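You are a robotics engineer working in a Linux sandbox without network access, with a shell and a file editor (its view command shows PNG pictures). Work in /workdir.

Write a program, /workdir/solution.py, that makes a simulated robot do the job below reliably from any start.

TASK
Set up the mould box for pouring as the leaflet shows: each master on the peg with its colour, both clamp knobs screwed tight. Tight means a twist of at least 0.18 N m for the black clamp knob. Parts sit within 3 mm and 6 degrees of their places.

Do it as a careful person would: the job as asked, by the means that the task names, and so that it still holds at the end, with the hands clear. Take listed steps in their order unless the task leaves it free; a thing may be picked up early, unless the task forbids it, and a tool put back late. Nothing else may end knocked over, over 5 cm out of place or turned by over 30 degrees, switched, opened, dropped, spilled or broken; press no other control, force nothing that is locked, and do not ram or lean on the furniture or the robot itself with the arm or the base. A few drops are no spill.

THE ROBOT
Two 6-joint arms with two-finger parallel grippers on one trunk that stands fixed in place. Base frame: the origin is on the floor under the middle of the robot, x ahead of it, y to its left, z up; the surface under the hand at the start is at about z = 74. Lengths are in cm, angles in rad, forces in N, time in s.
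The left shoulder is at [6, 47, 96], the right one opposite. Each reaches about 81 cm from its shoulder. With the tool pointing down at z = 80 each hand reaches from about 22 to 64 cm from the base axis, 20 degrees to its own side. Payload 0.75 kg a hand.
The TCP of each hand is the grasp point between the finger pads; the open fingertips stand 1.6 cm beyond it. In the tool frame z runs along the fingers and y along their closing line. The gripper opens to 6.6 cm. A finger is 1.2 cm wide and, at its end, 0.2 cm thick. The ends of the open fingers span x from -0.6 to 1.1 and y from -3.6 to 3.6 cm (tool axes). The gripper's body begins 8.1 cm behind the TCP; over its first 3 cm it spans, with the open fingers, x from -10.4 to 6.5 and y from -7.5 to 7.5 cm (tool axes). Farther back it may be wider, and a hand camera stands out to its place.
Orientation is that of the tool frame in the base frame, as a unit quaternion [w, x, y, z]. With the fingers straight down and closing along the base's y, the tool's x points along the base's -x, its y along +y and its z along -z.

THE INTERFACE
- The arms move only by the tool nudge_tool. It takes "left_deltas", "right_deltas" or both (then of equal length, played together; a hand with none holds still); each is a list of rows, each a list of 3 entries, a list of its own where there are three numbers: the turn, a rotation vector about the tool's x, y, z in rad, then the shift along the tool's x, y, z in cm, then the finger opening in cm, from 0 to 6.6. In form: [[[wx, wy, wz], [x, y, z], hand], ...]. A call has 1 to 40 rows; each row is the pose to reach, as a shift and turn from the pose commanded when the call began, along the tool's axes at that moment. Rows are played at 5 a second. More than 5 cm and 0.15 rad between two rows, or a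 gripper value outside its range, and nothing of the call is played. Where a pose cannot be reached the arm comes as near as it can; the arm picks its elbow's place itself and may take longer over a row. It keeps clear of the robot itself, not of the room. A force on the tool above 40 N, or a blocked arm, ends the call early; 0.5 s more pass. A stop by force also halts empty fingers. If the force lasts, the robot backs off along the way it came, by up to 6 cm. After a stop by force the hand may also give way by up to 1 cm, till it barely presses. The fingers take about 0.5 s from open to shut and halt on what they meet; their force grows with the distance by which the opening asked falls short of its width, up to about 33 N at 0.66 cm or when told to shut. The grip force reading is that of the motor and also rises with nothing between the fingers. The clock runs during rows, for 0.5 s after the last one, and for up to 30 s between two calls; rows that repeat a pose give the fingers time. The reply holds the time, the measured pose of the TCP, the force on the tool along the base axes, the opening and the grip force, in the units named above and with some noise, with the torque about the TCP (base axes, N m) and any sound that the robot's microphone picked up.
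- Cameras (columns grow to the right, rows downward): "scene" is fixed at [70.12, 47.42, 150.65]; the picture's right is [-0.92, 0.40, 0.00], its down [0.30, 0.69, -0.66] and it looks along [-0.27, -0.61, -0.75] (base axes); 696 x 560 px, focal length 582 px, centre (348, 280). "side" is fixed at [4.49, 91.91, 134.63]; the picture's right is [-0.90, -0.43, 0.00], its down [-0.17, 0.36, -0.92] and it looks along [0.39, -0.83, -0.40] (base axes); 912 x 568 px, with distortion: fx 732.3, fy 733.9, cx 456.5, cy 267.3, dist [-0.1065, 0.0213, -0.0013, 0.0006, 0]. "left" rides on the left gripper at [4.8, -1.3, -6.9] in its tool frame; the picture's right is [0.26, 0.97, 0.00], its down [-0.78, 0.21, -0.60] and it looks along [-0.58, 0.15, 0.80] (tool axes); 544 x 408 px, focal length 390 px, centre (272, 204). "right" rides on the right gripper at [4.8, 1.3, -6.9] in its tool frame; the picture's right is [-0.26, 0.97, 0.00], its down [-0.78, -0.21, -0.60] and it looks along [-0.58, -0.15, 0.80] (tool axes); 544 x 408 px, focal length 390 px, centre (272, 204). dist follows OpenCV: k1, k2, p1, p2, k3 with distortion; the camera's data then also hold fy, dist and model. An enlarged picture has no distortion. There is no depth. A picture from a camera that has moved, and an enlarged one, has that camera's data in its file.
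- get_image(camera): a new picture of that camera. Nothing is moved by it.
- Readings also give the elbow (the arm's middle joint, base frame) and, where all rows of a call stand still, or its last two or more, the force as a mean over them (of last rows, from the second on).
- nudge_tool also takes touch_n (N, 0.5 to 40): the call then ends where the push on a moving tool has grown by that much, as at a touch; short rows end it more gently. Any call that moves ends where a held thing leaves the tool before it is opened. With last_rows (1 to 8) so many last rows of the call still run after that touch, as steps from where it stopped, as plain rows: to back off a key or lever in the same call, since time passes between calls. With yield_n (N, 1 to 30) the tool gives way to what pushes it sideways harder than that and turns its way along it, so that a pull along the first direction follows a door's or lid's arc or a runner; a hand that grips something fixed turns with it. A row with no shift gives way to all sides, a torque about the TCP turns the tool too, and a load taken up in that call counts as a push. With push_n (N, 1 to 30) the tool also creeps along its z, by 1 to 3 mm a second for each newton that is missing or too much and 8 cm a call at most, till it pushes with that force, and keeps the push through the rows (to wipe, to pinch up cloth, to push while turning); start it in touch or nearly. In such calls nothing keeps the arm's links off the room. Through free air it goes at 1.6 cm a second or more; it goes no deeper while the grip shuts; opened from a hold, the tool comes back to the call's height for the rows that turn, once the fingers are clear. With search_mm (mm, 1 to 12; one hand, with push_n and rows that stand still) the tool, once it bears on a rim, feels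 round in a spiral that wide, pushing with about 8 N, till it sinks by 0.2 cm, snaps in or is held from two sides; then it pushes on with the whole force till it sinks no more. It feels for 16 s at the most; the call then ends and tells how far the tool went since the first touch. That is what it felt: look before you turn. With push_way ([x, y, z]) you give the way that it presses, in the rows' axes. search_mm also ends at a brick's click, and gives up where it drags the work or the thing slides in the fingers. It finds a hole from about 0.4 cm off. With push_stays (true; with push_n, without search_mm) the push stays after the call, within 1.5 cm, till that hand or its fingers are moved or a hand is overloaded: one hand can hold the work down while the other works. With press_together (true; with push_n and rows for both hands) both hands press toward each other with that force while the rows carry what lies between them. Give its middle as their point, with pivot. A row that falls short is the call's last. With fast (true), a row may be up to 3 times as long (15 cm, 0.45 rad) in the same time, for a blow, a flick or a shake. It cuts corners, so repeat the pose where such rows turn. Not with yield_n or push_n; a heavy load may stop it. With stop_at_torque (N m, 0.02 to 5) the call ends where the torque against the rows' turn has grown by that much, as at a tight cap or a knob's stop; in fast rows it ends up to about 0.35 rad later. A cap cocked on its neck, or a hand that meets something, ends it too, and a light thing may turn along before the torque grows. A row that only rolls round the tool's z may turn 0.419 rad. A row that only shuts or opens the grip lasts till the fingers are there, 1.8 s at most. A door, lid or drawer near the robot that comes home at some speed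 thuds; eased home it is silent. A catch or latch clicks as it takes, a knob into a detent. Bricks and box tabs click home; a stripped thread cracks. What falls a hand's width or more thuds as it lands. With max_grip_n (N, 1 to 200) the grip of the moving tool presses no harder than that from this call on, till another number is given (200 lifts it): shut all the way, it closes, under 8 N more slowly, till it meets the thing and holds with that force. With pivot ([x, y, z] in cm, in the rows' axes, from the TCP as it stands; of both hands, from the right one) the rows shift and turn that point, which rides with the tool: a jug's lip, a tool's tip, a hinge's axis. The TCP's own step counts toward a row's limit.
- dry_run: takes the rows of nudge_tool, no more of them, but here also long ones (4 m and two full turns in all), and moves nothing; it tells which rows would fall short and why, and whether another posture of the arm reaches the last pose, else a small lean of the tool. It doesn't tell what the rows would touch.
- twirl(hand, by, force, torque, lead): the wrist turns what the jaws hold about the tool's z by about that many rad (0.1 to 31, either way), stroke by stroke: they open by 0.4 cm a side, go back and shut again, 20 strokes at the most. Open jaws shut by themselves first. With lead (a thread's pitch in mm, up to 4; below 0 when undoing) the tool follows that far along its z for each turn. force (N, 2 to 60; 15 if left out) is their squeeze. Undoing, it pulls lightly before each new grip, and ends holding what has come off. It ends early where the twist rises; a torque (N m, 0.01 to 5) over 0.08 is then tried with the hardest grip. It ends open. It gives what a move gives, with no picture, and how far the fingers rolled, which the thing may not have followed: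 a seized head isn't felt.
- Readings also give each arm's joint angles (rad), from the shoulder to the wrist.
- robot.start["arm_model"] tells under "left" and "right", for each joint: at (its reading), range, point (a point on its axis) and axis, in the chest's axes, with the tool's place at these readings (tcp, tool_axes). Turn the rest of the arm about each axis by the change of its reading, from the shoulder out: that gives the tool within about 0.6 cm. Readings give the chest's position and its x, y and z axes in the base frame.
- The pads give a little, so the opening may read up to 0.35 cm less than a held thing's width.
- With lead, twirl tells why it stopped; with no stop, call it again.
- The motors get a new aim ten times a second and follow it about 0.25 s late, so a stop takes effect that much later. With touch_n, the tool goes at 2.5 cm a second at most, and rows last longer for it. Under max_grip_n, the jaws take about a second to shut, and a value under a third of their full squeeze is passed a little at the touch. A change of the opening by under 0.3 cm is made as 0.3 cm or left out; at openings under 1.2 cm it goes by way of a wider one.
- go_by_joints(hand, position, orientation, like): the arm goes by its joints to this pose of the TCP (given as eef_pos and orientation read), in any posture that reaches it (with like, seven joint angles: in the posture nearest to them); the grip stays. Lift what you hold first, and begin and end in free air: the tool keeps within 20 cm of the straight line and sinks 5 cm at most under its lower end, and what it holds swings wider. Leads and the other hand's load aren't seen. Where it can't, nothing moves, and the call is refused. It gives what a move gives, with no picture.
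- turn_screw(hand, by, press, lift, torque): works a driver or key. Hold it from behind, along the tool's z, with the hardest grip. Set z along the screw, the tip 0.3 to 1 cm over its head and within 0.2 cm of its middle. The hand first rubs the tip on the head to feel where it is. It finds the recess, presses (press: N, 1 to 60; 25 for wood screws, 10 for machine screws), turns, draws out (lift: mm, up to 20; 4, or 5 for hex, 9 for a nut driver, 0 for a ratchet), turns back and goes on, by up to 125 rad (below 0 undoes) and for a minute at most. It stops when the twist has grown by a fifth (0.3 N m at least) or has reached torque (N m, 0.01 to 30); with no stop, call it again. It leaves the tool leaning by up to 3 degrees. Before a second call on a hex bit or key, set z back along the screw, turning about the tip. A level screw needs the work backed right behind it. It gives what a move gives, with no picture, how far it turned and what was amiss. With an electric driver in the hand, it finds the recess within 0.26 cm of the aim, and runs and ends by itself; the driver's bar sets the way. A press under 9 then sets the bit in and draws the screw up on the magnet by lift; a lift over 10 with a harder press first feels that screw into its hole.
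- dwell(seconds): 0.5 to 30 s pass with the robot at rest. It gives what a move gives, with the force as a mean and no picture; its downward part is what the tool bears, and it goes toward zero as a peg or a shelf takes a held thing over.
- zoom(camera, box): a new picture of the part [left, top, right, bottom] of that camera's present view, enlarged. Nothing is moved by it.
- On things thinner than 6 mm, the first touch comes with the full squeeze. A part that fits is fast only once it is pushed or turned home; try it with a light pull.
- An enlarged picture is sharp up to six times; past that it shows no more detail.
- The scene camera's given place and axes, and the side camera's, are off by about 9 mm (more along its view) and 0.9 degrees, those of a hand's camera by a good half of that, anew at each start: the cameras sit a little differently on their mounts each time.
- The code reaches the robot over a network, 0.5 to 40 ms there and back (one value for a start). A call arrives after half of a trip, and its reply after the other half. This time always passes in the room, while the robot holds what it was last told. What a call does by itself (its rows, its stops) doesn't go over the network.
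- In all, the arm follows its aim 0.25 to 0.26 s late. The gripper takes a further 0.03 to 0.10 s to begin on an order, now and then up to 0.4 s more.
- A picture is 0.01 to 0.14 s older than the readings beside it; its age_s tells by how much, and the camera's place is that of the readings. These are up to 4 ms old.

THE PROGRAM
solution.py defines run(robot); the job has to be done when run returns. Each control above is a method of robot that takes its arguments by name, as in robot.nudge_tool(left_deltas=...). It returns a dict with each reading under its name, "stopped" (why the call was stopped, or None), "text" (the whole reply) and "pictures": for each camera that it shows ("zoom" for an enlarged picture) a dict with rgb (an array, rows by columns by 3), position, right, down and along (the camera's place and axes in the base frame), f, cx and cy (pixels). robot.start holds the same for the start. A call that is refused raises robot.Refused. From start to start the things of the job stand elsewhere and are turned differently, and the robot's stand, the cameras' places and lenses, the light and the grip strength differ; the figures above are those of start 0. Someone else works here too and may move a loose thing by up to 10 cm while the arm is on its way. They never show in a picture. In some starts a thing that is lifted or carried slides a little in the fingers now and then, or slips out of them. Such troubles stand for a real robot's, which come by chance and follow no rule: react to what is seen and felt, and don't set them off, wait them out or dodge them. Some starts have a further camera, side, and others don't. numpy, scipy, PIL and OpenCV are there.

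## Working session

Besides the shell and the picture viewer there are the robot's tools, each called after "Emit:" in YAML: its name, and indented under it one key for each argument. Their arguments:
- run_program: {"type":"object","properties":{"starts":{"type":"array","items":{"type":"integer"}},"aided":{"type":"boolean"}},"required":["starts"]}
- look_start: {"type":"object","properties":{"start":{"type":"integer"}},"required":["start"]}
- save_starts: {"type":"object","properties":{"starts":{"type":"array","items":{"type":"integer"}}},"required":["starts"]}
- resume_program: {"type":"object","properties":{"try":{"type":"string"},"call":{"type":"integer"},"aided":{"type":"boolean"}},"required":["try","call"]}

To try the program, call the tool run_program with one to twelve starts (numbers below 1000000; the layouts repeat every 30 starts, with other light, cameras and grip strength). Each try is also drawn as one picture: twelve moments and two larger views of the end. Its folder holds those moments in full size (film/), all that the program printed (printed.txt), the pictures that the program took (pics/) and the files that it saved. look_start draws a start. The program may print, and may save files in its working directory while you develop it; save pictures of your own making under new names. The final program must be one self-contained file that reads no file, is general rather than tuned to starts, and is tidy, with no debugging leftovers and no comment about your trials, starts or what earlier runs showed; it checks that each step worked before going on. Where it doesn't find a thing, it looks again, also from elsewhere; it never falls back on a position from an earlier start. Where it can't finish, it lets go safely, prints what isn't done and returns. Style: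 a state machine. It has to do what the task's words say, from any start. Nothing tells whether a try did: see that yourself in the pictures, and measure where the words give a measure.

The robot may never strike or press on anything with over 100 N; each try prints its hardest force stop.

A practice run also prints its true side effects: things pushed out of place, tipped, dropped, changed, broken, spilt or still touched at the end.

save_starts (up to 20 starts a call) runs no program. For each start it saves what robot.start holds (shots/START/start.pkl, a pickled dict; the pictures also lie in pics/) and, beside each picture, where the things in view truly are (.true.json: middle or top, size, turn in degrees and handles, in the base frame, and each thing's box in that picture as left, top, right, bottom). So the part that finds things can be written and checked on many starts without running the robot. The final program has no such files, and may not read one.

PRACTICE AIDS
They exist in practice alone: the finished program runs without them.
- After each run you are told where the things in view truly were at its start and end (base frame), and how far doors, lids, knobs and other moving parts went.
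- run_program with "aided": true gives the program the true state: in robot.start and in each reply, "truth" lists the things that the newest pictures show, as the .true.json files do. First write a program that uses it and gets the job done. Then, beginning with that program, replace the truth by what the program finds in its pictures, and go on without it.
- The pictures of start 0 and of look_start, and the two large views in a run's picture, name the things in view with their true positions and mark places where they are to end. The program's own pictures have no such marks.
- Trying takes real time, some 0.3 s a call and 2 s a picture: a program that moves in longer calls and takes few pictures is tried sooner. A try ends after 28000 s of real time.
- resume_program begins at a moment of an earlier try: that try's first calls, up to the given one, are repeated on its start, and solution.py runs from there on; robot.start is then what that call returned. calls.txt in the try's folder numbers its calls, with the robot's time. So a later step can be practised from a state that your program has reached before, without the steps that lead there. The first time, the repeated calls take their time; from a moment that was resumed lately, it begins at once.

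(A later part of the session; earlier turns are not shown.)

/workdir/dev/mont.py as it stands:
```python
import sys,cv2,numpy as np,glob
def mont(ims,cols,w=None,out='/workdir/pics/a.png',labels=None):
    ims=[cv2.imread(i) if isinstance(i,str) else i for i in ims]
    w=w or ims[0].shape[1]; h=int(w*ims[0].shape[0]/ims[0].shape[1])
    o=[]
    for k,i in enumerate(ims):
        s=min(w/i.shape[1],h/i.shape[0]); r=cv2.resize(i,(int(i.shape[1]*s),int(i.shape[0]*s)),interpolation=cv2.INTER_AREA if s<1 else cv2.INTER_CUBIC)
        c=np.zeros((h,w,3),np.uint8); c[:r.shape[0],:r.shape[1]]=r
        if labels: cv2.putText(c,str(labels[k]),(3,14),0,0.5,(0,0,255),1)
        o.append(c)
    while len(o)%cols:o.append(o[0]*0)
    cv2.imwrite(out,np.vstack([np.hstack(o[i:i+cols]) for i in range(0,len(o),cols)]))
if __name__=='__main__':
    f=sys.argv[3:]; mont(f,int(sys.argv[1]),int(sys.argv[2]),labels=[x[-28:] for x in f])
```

Emit:
resume_program:
  try: "012_start2"
  call: 43
  aided: true

```text
start 2: the program crashed; ended at 125 s after 88 calls; force stops 0; side effects: mb base is still touched; picture: runs/014_start2/film.png
truly, at the start (base frame, cm): mould box base middle [48.6, -13.5, 78.4], turned -166.0 degrees; grey nozzle master middle [48.0, 5.8, 76.1], turned -90.0 degrees; red nose master middle [48.0, 18.2, 76.2], turned -90.0 degrees; yellow tank master middle [48.0, 12.0, 76.2], turned -90.0 degrees; long mould wall middle [66.0, 15.5, 77.0], turned -90.0 degrees; short mould wall middle [55.5, 17.5, 77.0], turned -90.0 degrees; long mould wall middle [61.0, 15.5, 77.0], turned -90.0 degrees; short mould wall middle [55.5, 7.5, 77.0], turned -90.0 degrees; green clamp cross middle [61.0, -42.8, 75.7], turned -89.0 degrees; orange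 pouring cup middle [48.0, -37.0, 76.3], turned -89.0 degrees; black clamp knob middle [48.0, -43.8, 75.2], turned -89.0 degrees; black clamp knob middle [48.1, -50.0, 75.2], turned -89.0 degrees; grey mould tray middle [54.0, -42.9, 74.8], turned -89.0 degrees; cream mould tray middle [56.0, 12.0, 74.7], turned -90.0 degrees
truly, at the end (base frame, cm): mould box base middle [29.6, -0.4, 78.4], turned 177.0 degrees; grey nozzle master middle [50.2, 8.8, 76.1], turned -88.0 degrees; red nose master middle [48.0, 18.3, 76.2], turned -90.0 degrees; yellow tank master middle [47.9, 12.1, 76.2], turned -90.0 degrees; long mould wall middle [66.0, 15.5, 77.0], turned -90.0 degrees; short mould wall middle [55.5, 17.6, 77.0], turned -90.0 degrees; long mould wall middle [61.0, 15.5, 77.0], turned -90.0 degrees; short mould wall middle [55.4, 7.6, 77.0], turned -90.0 degrees; green clamp cross middle [61.0, -42.8, 75.7], turned -89.0 degrees; orange pouring cup middle [48.0, -37.0, 76.3], turned -89.0 degrees; black clamp knob middle [48.0, -43.8, 75.2], turned -89.0 degrees; cream mould tray middle [55.9, 12.1, 74.7], turned -90.0 degrees; grey mould tray middle [54.0, -42.9, 74.8], turned -89.0 degrees
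Traceback (most recent call last):
  File "solution.py", line 782, in run
    L.grip(3.2); L.move(shifted(L.T, 10 * UP)); watch(R, apply(B, [x, 0, 1.5]), 'done', 4)
                 ~~~~~~^^^^^^^^^^^^^^^^^^^^^^^
  File "solution.py", line 558, in move
    self.follow(self.line(*poses, speed=speed), opening, **options)
    ~~~~~~~~~~~^^^^^^^^^^^^^^^^^^^^^^^^^^^^^^^^^^^^^^^^^^^^^^^^^^^^
  File "solution.py", line 541, in follow
    self.play(aims, opening, **options)
    ~~~~~~~~~^^^^^^^^^^^^^^^^^^^^^^^^^^
  File "solution.py", line 525, in play
    self.read(self.robot.nudge_tool(**{self.side + '_deltas': rows}, **options))
              ~~~~~~~~~~~~~~~~~~~~~^^^^^^^^^^^^^^^^^^^^^^^^^^^^^^^^^^^^^^^^^^^^
  File "solution.py", line 703, in call
    r = getattr(self.robot, name)(**k)
Refused: row 1 steps farther than a row can; nothing moved
```

```bash
cd /workdir; cut -c1-150 runs/014_start2/log.txt | head -70
```

```text
  71.3 see grey master 0.441 68 [ 0.17  0.34  0.02  0.1   0.08 -0.  ] sd [0.03 0.04 0.13 0.56 0.5  0.06]
  72.7 see grey master 0.174 109 [ 0.34  0.51 -0.    0.02 -0.03 -0.  ] sd [0.04 0.07 0.15 0.56 0.54 0.06]
  73.9 at grasp [ 0.14  0.   -0.18  0.06  0.09 -0.31]
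  76.8 settled [-0.08  0.06 -0.23  0.16  0.18  0.05]
  76.8 see grey master 0.145 145 [ 0.03  0.03 -0.01 -0.02 -0.01  0.  ] sd [0.04 0.1  0.1  0.57 0.5  0.06]
  76.8 in tool before [  0.31   0.07   1.81 127.12 127.19  -0.17]
  77.9 width 0.0
  77.9 see grey master 0.0 40 [ 0.01 -0.02  0.    0.03  0.01  0.  ] sd [0.28 0.27 0.15 2.84 2.85 0.06]
  77.9 in tool after [  0.27   0.12   1.73 127.09 127.16  -0.19]
  79.3 see grey master 0.022 45 [ 0.   -0.03  0.01  0.15 -0.01 -0.  ] sd [0.15 0.18 0.14 2.64 2.83 0.06]
  79.3 in tool lifted [  0.29   0.06   1.69 127.13 127.15  -0.48]
  81.5 base 0.987 299 [ 29.88  -0.51  75.2   -0.49  -0.28 176.93]
  81.5 learn left [ 0.05  0.11  0.    0.17 -0.32 -0.03] chi 1.884
  86.8 see grey master 0.05 80 [-0.02 -0.02  0.02  0.14 -0.1   0.  ] sd [0.02 0.04 0.06 1.05 1.11 0.06]
  86.8 see base 0.956 356 [-0.08  0.03  0.1   0.2  -0.57  0.16] sd [0.   0.   0.01 0.07 0.09 0.04]
  94.7 trim 10 [ 0.    0.    0.    0.07  0.01 -0.15]
  94.7 before [  -3.58    0.19    1.59    0.62    0.22 -177.15]
  95.8 after [  -3.79    0.48    2.45   -0.31    1.56 -177.07] [2.2, -3.6, -2.0]
  96.6 see grey master 0.034 87 [ 0.02  0.03 -0.02 -0.16 -0.02  0.  ] sd [0.01 0.04 0.06 1.   1.14 0.06]
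  96.6 see base 0.965 344 [ 0.03 -0.02 -0.01 -0.01 -0.06 -0.01] sd [0.   0.   0.01 0.08 0.09 0.04]
 102.8 trim 8 [ 0.    0.    0.   -0.   -0.04  0.15]
 102.8 before [  -3.47    0.08    1.21   -0.35    1.55 -177.41]
 103.9 after [  -3.55    0.17    1.72   -0.64    2.3  -177.4 ] [3.9, -5.7, -2.6]
 104.7 see grey master 0.043 92 [ 0.03  0.05 -0.02 -0.09  0.18  0.  ] sd [0.02 0.04 0.09 1.13 1.04 0.06]
 104.7 see base 0.959 351 [ 0.02 -0.01  0.03 -0.01 -0.02  0.02] sd [0.   0.   0.01 0.08 0.09 0.04]
 111.6 trim 9 [ 0.    0.    0.   -0.06  0.02  0.03]
 111.6 before [  -3.47    0.12    1.24    1.29    0.72 -177.29]
 112.8 after [  -3.65    0.17    1.4     0.8     0.7  -177.39] [2.0, -4.8, -3.5]
 113.5 see grey master 0.02 100 [-0.06  0.   -0.01 -0.07  0.04 -0.  ] sd [0.02 0.04 0.1  1.12 1.12 0.06]
 113.5 see base 0.961 297 [-0.04  0.02 -0.02  0.11  0.03  0.03] sd [0.   0.   0.01 0.08 0.09 0.04]
 121.2 trim 10 [0.   0.   0.   0.08 0.16 0.22]
 121.2 before [  -3.54    0.13    1.22    0.17    1.13 -177.55]
 122.4 after [  -3.72    0.42    1.55   -0.4     2.36 -177.53] [3.6, -6.1, -1.5]
 124.5 home [  -3.56    0.19    0.93    0.65    1.4  -177.3 ] [-5.1, 6.8, 20.0]
```

```bash
cd /workdir; python3 dev/mont.py 3 544 $(ls runs/014_start2/v*.jpg | head -3) runs/014_start2/v007* runs/014_start2/v009* runs/014_start2/v010*
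```

```text
Traceback (most recent call last):
  File "/workdir/dev/mont.py", line 14, in <module>
    f=sys.argv[3:]; mont(f,int(sys.argv[1]),int(sys.argv[2]),labels=[x[-28:] for x in f])
                    ~~~~^^^^^^^^^^^^^^^^^^^^^^^^^^^^^^^^^^^^^^^^^^^^^^^^^^^^^^^^^^^^^^^^^
  File "/workdir/dev/mont.py", line 7, in mont
    s=min(w/i.shape[1],h/i.shape[0]); r=cv2.resize(i,(int(i.shape[1]*s),int(i.shape[0]*s)),interpolation=cv2.INTER_AREA if s<1 else cv2.INTER_CUBIC)
            ^^^^^^^
AttributeError: 'NoneType' object has no attribute 'shape'
```

View /workdir/pics/a.png

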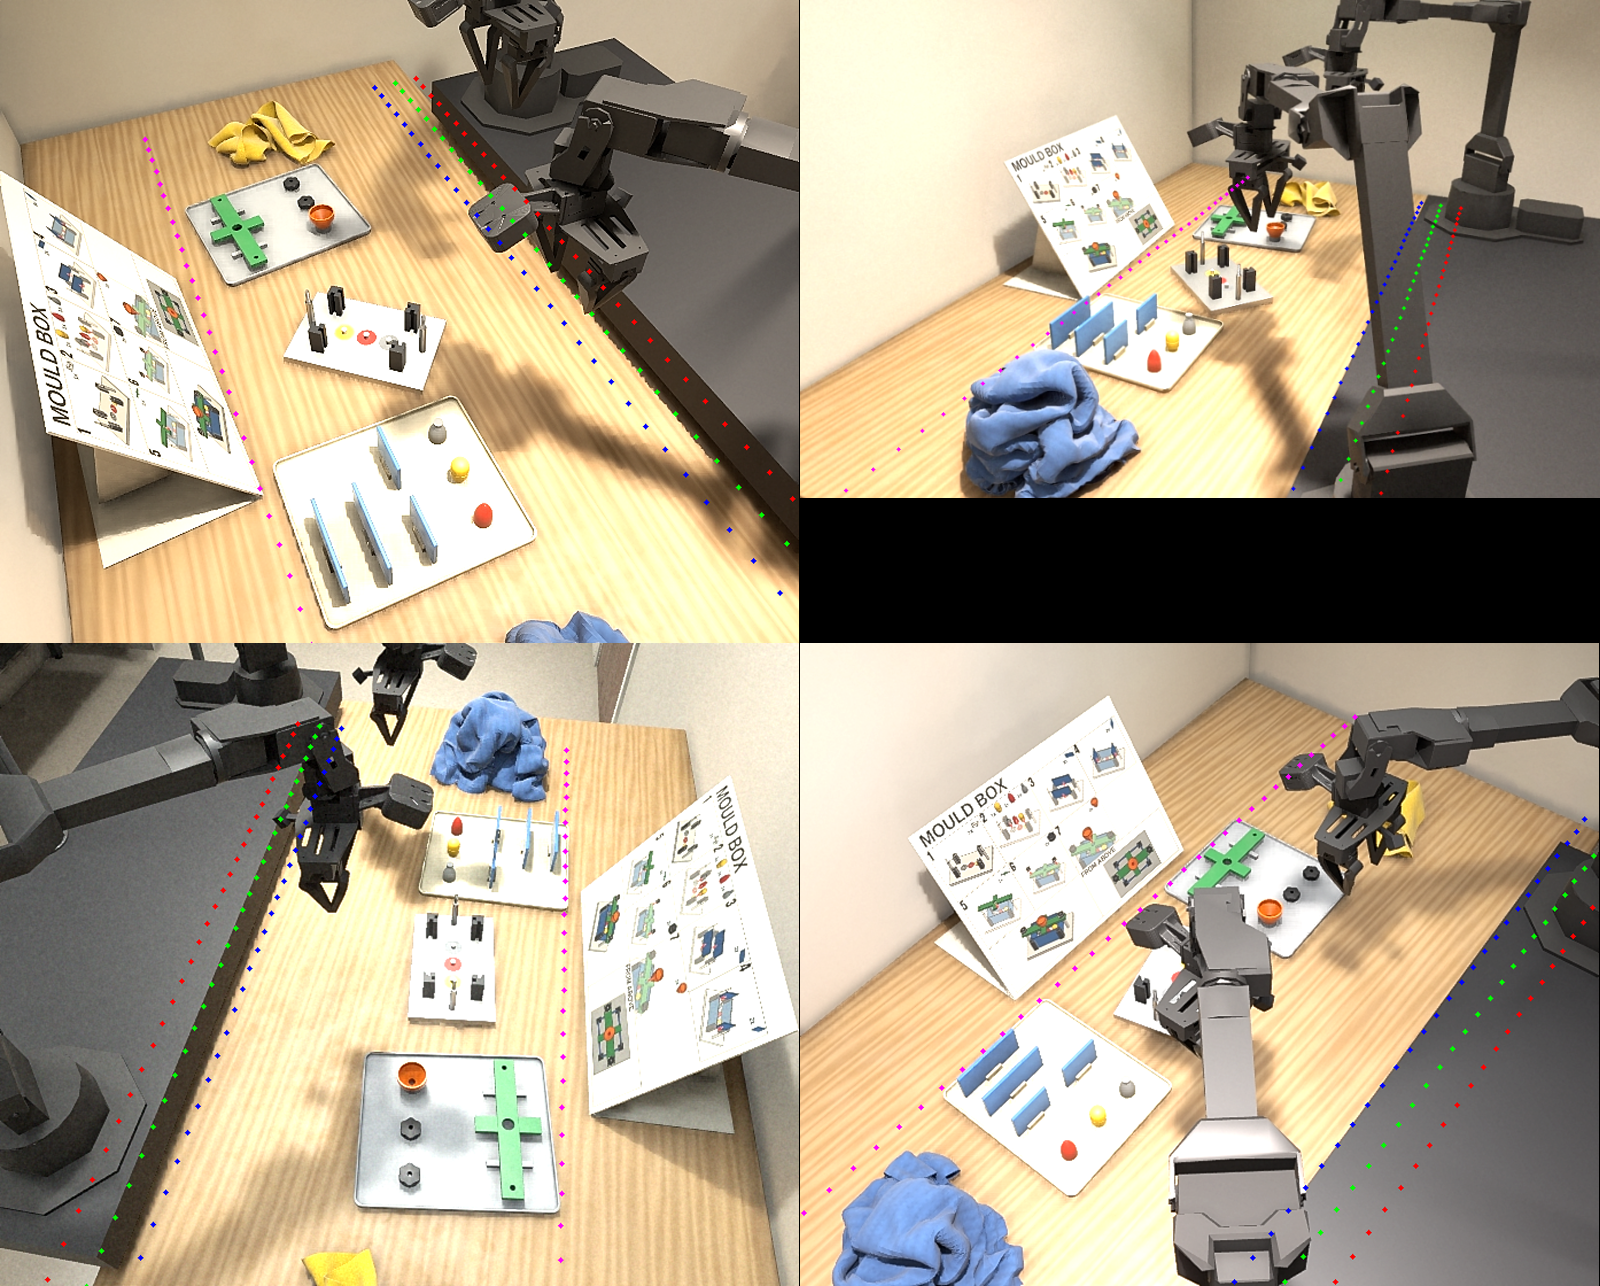

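```bash
cd /workdir; cat > v <<'E'
#!/bin/bash
# v RUN cols width numbers...
cd /workdir; rm -f pics/a.png; r=$1; c=$2; w=$3; shift 3; f=""
for n in "$@"; do f="$f $(ls runs/$r*/v$(printf %03d $((10#$n)))*.jpg)"; done
python3 dev/mont.py $c $w $f
E
chmod +x v; ./v 014 3 480 1 2 3 7 9 10
```

```text
(no output)
```

View /workdir/pics/a.png

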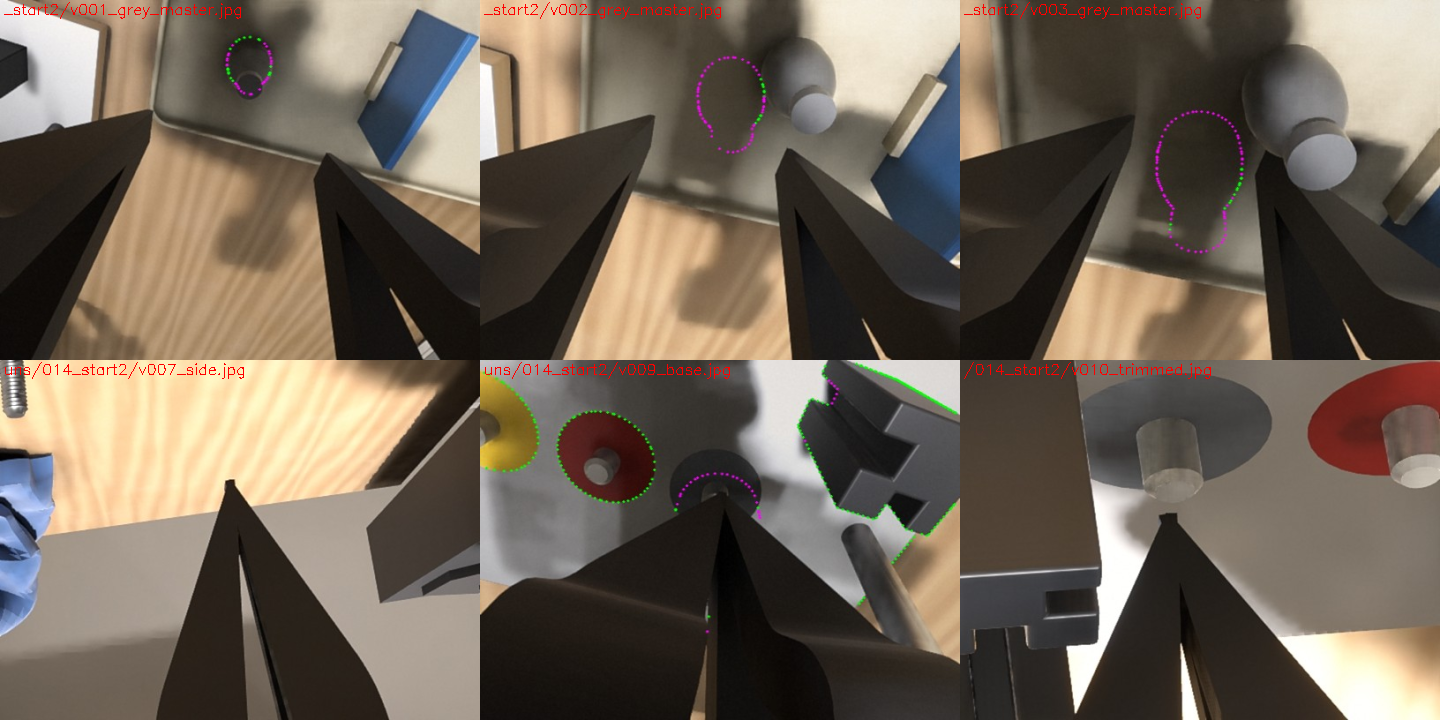

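```bash
cd /workdir/dev; ls -la; cat mk.sh; cat p0_head.py p1_solid.py p2_shapes.py
```

```text
total 456
drwxr-xr-x 2 agent agent   4096 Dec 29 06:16 .
drwxr-xr-x 7 agent agent   4096 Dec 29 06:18 ..
-rw-r--r-- 1 agent agent  82810 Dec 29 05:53 basefits.pkl
-rw-r--r-- 1 agent agent 128087 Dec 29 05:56 bf2.pkl
-rw-r--r-- 1 agent agent   2620 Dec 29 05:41 common.py
-rw-r--r-- 1 agent agent   2403 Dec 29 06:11 d_debug.py
-rw-r--r-- 1 agent agent   5306 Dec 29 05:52 dl.py
-rw-r--r-- 1 agent agent    723 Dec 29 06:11 dn.py
-rw-r--r-- 1 agent agent    380 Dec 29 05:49 f1.py
-rw-r--r-- 1 agent agent   1235 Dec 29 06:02 f10.py
-rw-r--r-- 1 agent agent    880 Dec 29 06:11 f11.py
-rw-r--r-- 1 agent agent   1228 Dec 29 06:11 f12.py
-rw-r--r-- 1 agent agent    483 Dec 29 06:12 f13.py
-rw-r--r-- 1 agent agent    281 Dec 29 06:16 f14.py
-rw-r--r-- 1 agent agent    996 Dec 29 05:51 f2.py
-rw-r--r-- 1 agent agent   1308 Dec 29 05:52 f3.py
-rw-r--r-- 1 agent agent    796 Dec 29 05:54 f4.py
-rw-r--r-- 1 agent agent   1047 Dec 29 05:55 f5.py
-rw-r--r-- 1 agent agent    843 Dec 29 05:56 f6.py
-rw-r--r-- 1 agent agent   1759 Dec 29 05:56 f7.py
-rw-r--r-- 1 agent agent    928 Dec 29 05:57 f8.py
-rw-r--r-- 1 agent agent   1526 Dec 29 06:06 f9.py
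-rw-r--r-- 1 agent agent  41934 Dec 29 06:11 lf.pkl
-rw-r--r-- 1 agent agent   1122 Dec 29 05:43 meas0.py
-rwxr-xr-x 1 agent agent    125 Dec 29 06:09 mk.sh
-rw-r--r-- 1 agent agent    826 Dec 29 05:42 mont.py
-rw-r--r-- 1 agent agent   1654 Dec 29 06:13 p0_head.py
-rw-r--r-- 1 agent agent   3199 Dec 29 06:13 p1_solid.py
-rw-r--r-- 1 agent agent    875 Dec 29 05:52 p2_fingers.py
-rw-r--r-- 1 agent agent   4067 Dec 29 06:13 p2_shapes.py
-rw-r--r-- 1 agent agent  10495 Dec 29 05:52 p3_vision.py
-rw-r--r-- 1 agent agent  11869 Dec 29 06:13 p4_arm.py
-rw-r--r-- 1 agent agent   1549 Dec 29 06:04 p4_chain.py
-rw-r--r-- 1 agent agent    922 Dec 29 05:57 plot.py
-rw-r--r-- 1 agent agent   1213 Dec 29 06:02 shapes2.pkl
-rw-r--r-- 1 agent agent   1651 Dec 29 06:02 shapes2.py
-rw-r--r-- 1 agent agent   1406 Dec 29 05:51 shapes_par.py
-rw-r--r-- 1 agent agent   1153 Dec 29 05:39 t1.py
-rw-r--r-- 1 agent agent    445 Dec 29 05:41 t2.py
-rw-r--r-- 1 agent agent   2359 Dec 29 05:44 t3.py
-rw-r--r-- 1 agent agent    385 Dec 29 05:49 t4.py
-rw-r--r-- 1 agent agent    989 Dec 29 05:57 t5.py
-rw-r--r-- 1 agent agent   1678 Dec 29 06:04 t6.py
-rw-r--r-- 1 agent agent   2962 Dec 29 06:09 t7.py
-rw-r--r-- 1 agent agent   4542 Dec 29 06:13 t8.py
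-rw-r--r-- 1 agent agent   2714 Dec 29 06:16 t9.py
-rw-r--r-- 1 agent agent   2542 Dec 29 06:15 tc.py
#!/bin/bash
cd /workdir/dev; cat p0_head.py p1_solid.py p2_shapes.py p3_vision.py p4_arm.py d_debug.py "$@" > ../solution.py
"""Sets up the mould box: masters, long walls, short walls, clamp cross, knobs, pouring cup.

Lengths are in cm, angles in rad, forces in N. Poses are 4 x 4 matrices in the robot's base frame.
"""
import copy
import functools

import cv2
import numpy as np
from scipy.optimize import least_squares
from scipy.spatial import ConvexHull
from scipy.spatial.transform import Rotation

DEG = np.pi / 180
UP = np.array([0.0, 0.0, 1.0])


# ---------------------------------------------------------------- poses

def turn(vector):
    return cv2.Rodrigues(np.asarray(vector, float))[0]


def rotvec(R):
    return Rotation.from_matrix(R).as_rotvec()


def pose(p=(0, 0, 0), R=None):
    T = np.eye(4)
    T[:3, 3] = p
    if R is not None:
        T[:3, :3] = R
    return T


def flat(x, y, z, yaw=0.0):
    return pose((x, y, z), turn(yaw * UP))


def inverse(T):
    return pose(-T[:3, :3].T @ T[:3, 3], T[:3, :3].T)


def apply(T, X):
    return np.asarray(X, float) @ T[:3, :3].T + T[:3, 3]


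def shifted(T, d):
    return pose(T[:3, 3] + d, T[:3, :3])


def offset(A, B):
    """Shift and turn, in base axes, that take pose B to pose A."""
    return np.r_[A[:3, 3] - B[:3, 3], rotvec(A[:3, :3] @ B[:3, :3].T)]


def moved(T, d):
    return pose(T[:3, 3] + d[:3], turn(d[3:]) @ T[:3, :3])


def yaw_of(T):
    return np.arctan2(T[1, 0], T[0, 0])


def tilt_of(T):
    return np.arccos(np.clip(T[2, 2], -1, 1))


def wrap(angle, period=2 * np.pi):
    return (angle + period / 2) % period - period / 2


def norm(v):
    return float(np.linalg.norm(v))


def unit(v):
    return np.asarray(v, float) / (np.linalg.norm(v, axis=-1, keepdims=True) + 1e-12)


# ---------------------------------------------------------------- shapes

# Each material is told from its surroundings by a mix of log R, G, B that rises by about 1 on it.
# Where two materials meet, the one listed first gives the contrast.
CONTRAST = {
    'red': (1.2, -1.2, 0.0),
    'blue': (-1.6, 0.0, 1.6),
    'green': (-1.6, 3.2, -1.6),
    'orange': (1.1, -0.3, -0.8),
    'yellow': (0.0, 1.3, -1.3),
    'black': (-0.5, -0.5, -0.5),
    'finger': (-0.4, -0.4, -0.4),
    'grey': (-1.8, -0.8, 0.0),
    'plate': (-3.2, 0.0, 3.2),
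    'steel': (0.0, 0.0, 0.0),
}
MATERIALS = list(CONTRAST)
MIX = np.array(list(CONTRAST.values()), np.float32)
NOTHING = len(MATERIALS)


class Solid:
    """A convex piece of one material. Its outline counts with the given weight."""

    def __init__(self, material, points, weight=1.0):
        self.material = MATERIALS.index(material)
        self.weight = weight
        self.points = np.asarray(points, float)
        hull = ConvexHull(self.points)
        faces = hull.equations
        i, j = np.nonzero(np.arange(len(faces))[:, None] < hull.neighbors)
        k = hull.neighbors[i, j]
        sharp = (faces[i, :3] * faces[k, :3]).sum(1) < 1 - 1e-8
        i, j, k = i[sharp], j[sharp], k[sharp]
        self.ends = self.points[hull.simplices[i, (j + 1) % 3]], self.points[hull.simplices[i, (j + 2) % 3]]
        self.sides = faces[i], faces[k]
        self.planes = np.unique(faces.round(5), axis=0)
        self.low, self.high = self.points.min(0), self.points.max(0)

    def height(self, points):
        """How far all these points lie outside one and the same face."""
        return (points @ self.planes[:, :3].T + self.planes[:, 3]).min(0).max()

    def distance(self, origin, rays):
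        """How far along each ray the solid begins; infinite where the ray misses it."""
        height = self.planes[:, :3] @ origin + self.planes[:, 3]
        slope = rays @ self.planes[:, :3].T
        t = -height / np.where(np.abs(slope) < 1e-12, 1e-12, slope)
        enter = np.where(slope < 0, t, 0).max(1)
        leave = np.where(slope >= 0, t, np.inf).min(1)
        return np.where(enter < leave, enter, np.inf)


def clearance(bodies, others):
    """A lower bound of the distance between two lists of (solids, pose); below zero where they may overlap."""
    least = 3.0
    for solids, A in bodies:
        for obstacles, B in others:
            T = inverse(B) @ A
            for a in solids:
                points = apply(T, a.points)
                low, high = points.min(0), points.max(0)
                for b in obstacles:
                    gap = max((low - b.high).max(), (b.low - high).max())
                    if gap < least:
                        least = min(least, max(gap, b.height(points), a.height(apply(inverse(T), b.points))))
    return least


def block(material, xs, ys, zs, weight=1.0):
    return Solid(material, [(x, y, z) for x in xs for y in ys for z in zs], weight)


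def lathe(material, profile, x=0.0, y=0.0, weight=1.0, facets=32):
    angles = np.arange(facets) * 2 * np.pi / facets
    return Solid(material, [(x + r * np.cos(a), y + r * np.sin(a), z) for r, z in profile for a in angles], weight)


def turned(material, profile, **options):
    """A body of revolution that need not be convex, as a stack of frustums."""
    return [lathe(material, pair, **options) for pair in zip(profile, profile[1:])]


@functools.lru_cache(maxsize=None)
def finger_solids(opening):
    """Both fingers in the tool frame."""
    blade = [(-0.065, 0, 1.6), (0.925, 0, 1.6), (-0.065, 0.177, 1.6), (0.925, 0.177, 1.6),
             (-2.3, 0.62, -4.5), (2.62, 0.62, -4.5), (-2.01, 2.5, -4.5), (2.1, 2.904, -4.5)]
    root = [(x, y, z) for x, z in ((-1.8, -3.3), (2.1, -3.3), (-2.7, -6.5), (3.1, -4.6), (3.1, -6.5)) for y in (0.85, 2.9)]
    return [Solid('finger', [(x, side * (y + opening / 2), z) for x, y, z in points], weight)
            for side in (-1, 1) for points, weight in ((blade, 1.0), (root, 0.0))]


HAND_BODY = [block('finger', (-3.2, 6.0), (-7.5, 7.5), (-15, -8.1)), block('finger', (-10.6, -3.2), (-2.6, 2.6), (-15, -8.1)),
             block('finger', (3.8, 6.5), (-2.4, 2.4), (-9, -6.2))]


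def nominal_mount(side):
    """The hand camera's pose in the tool frame, as built."""
    s = 1 if side == 'left' else -1
    axes = np.array([[0.2563 * s, -0.7757, -0.5767], [0.9666, 0.2057 * s, 0.1529 * s], [0, -0.5966, 0.8025]])
    return pose((4.8, -1.29 * s, -6.95), Rotation.from_matrix(axes).as_matrix())


# The base's frame: origin in the middle of the plate's top, x from the grey peg to the yellow one.
TABLE, TRAY, PLATE = 74.0, 74.4, 75.2
PEG_X, PEG_TOP, POST_TOP, WALL_TOP = 3.42, 0.9, 4.4, 5.2
ROD_X, ROD_TOP = 8.45, 7.6
LONG_SLOT, SHORT_SLOT = 3.825, 6.037


def base_solids():
    solids = [block('plate', (-10.3, 10.3), (-6.584, 6.584), (-0.02, 0), 0.3),
              lathe('red', [(1.438, 0), (1.438, 0.02)]), lathe('yellow', [(1.438, 0), (1.438, 0.02)], PEG_X)]
    post = [((4.957, 5.724), (2.743, 3.509)), ((4.957, 6.82), (4.14, 4.608)),
            ((6.351, 6.82), (2.743, 4.608)), ((5.556, 6.82), (3.343, 4.608))]
    for sx in (-1, 1):
        for sy in (-1, 1):
            solids += [block('black', np.multiply(xs, sx), np.multiply(ys, sy), (0, POST_TOP)) for xs, ys in post]
        solids += [lathe('steel', [(0.5, 0), (0.5, WALL_TOP)], sx * ROD_X, weight=0, facets=12),
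                   lathe('steel', [(0.3, WALL_TOP), (0.3, ROD_TOP)], sx * ROD_X, weight=0, facets=12)]
    return solids + [lathe('steel', [(0.4, 0), (0.4, PEG_TOP)], x, weight=0, facets=12) for x in (-PEG_X, 0, PEG_X)]


def knob_solids():
    lobe = [(-0.4, 1.316), (-0.22, 1.414), (-0.08, 1.482), (0.08, 1.482), (0.22, 1.414), (0.4, 1.316)]
    solids = [lathe('black', [(1.22, 0), (1.22, 0.65)]), lathe('black', [(1.28, 0.65), (1.28, 1.55)])]
    for k in range(3):
        ring = [(r * np.cos(a + n * np.pi / 3), r * np.sin(a + n * np.pi / 3)) for n in (k, k + 3) for a, r in lobe]
        solids.append(Solid('black', [(x, y, z) for x, y in ring for z in (0.65, 1.55)]))
    return solids


# A part's frame: origin in the middle of its underside, z up, x along its length.
SHAPES = {
    'base': base_solids(),
    'grey master': turned('grey', [(1.16, 0), (1.186, 0.7), (1.113, 1.4), (0.894, 2.0), (0.623, 2.5), (0.443, 2.775),
                                   (0.596, 2.975), (0.596, 3.5)]),
    'red master': [lathe('red', [(1.145, 0), (1.137, 0.9), (1.079, 1.5), (0.928, 2.1), (0.75, 2.6), (0.537, 3.0),
                                 (0.348, 3.3), (0.08, 3.58)])],
    'yellow master': [lathe('yellow', [(0.91, 0), (0.91, 0.55)]),
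                      lathe('yellow', [(0.91, 0.5), (1.121, 0.751), (1.121, 2.59), (0.988, 3.0), (0.72, 3.3), (0.3, 3.5)])],
    'long wall': [block('blue', (-5.45, 5.45), (-0.25, 0.25), (0, WALL_TOP))],
    'short wall': [block('blue', (-3.24, 3.24), (-0.25, 0.25), (0, WALL_TOP))],
    'cross': [block('green', (-9.72, 9.72), (-1.4, 1.4), (0, 0.78)), block('green', (-1.09, 1.09), (-4.41, 4.41), (0, 0.78))],
    'knob': knob_solids(),
    'cup': [lathe('orange', [(0.75, 0), (0.75, 1.17)]), lathe('orange', [(1.34, 1.17), (1.34, 1.49)]),
            lathe('orange', [(1.34, 1.49), (2.097, 2.645), (2.097, 3.6)])],
}
```

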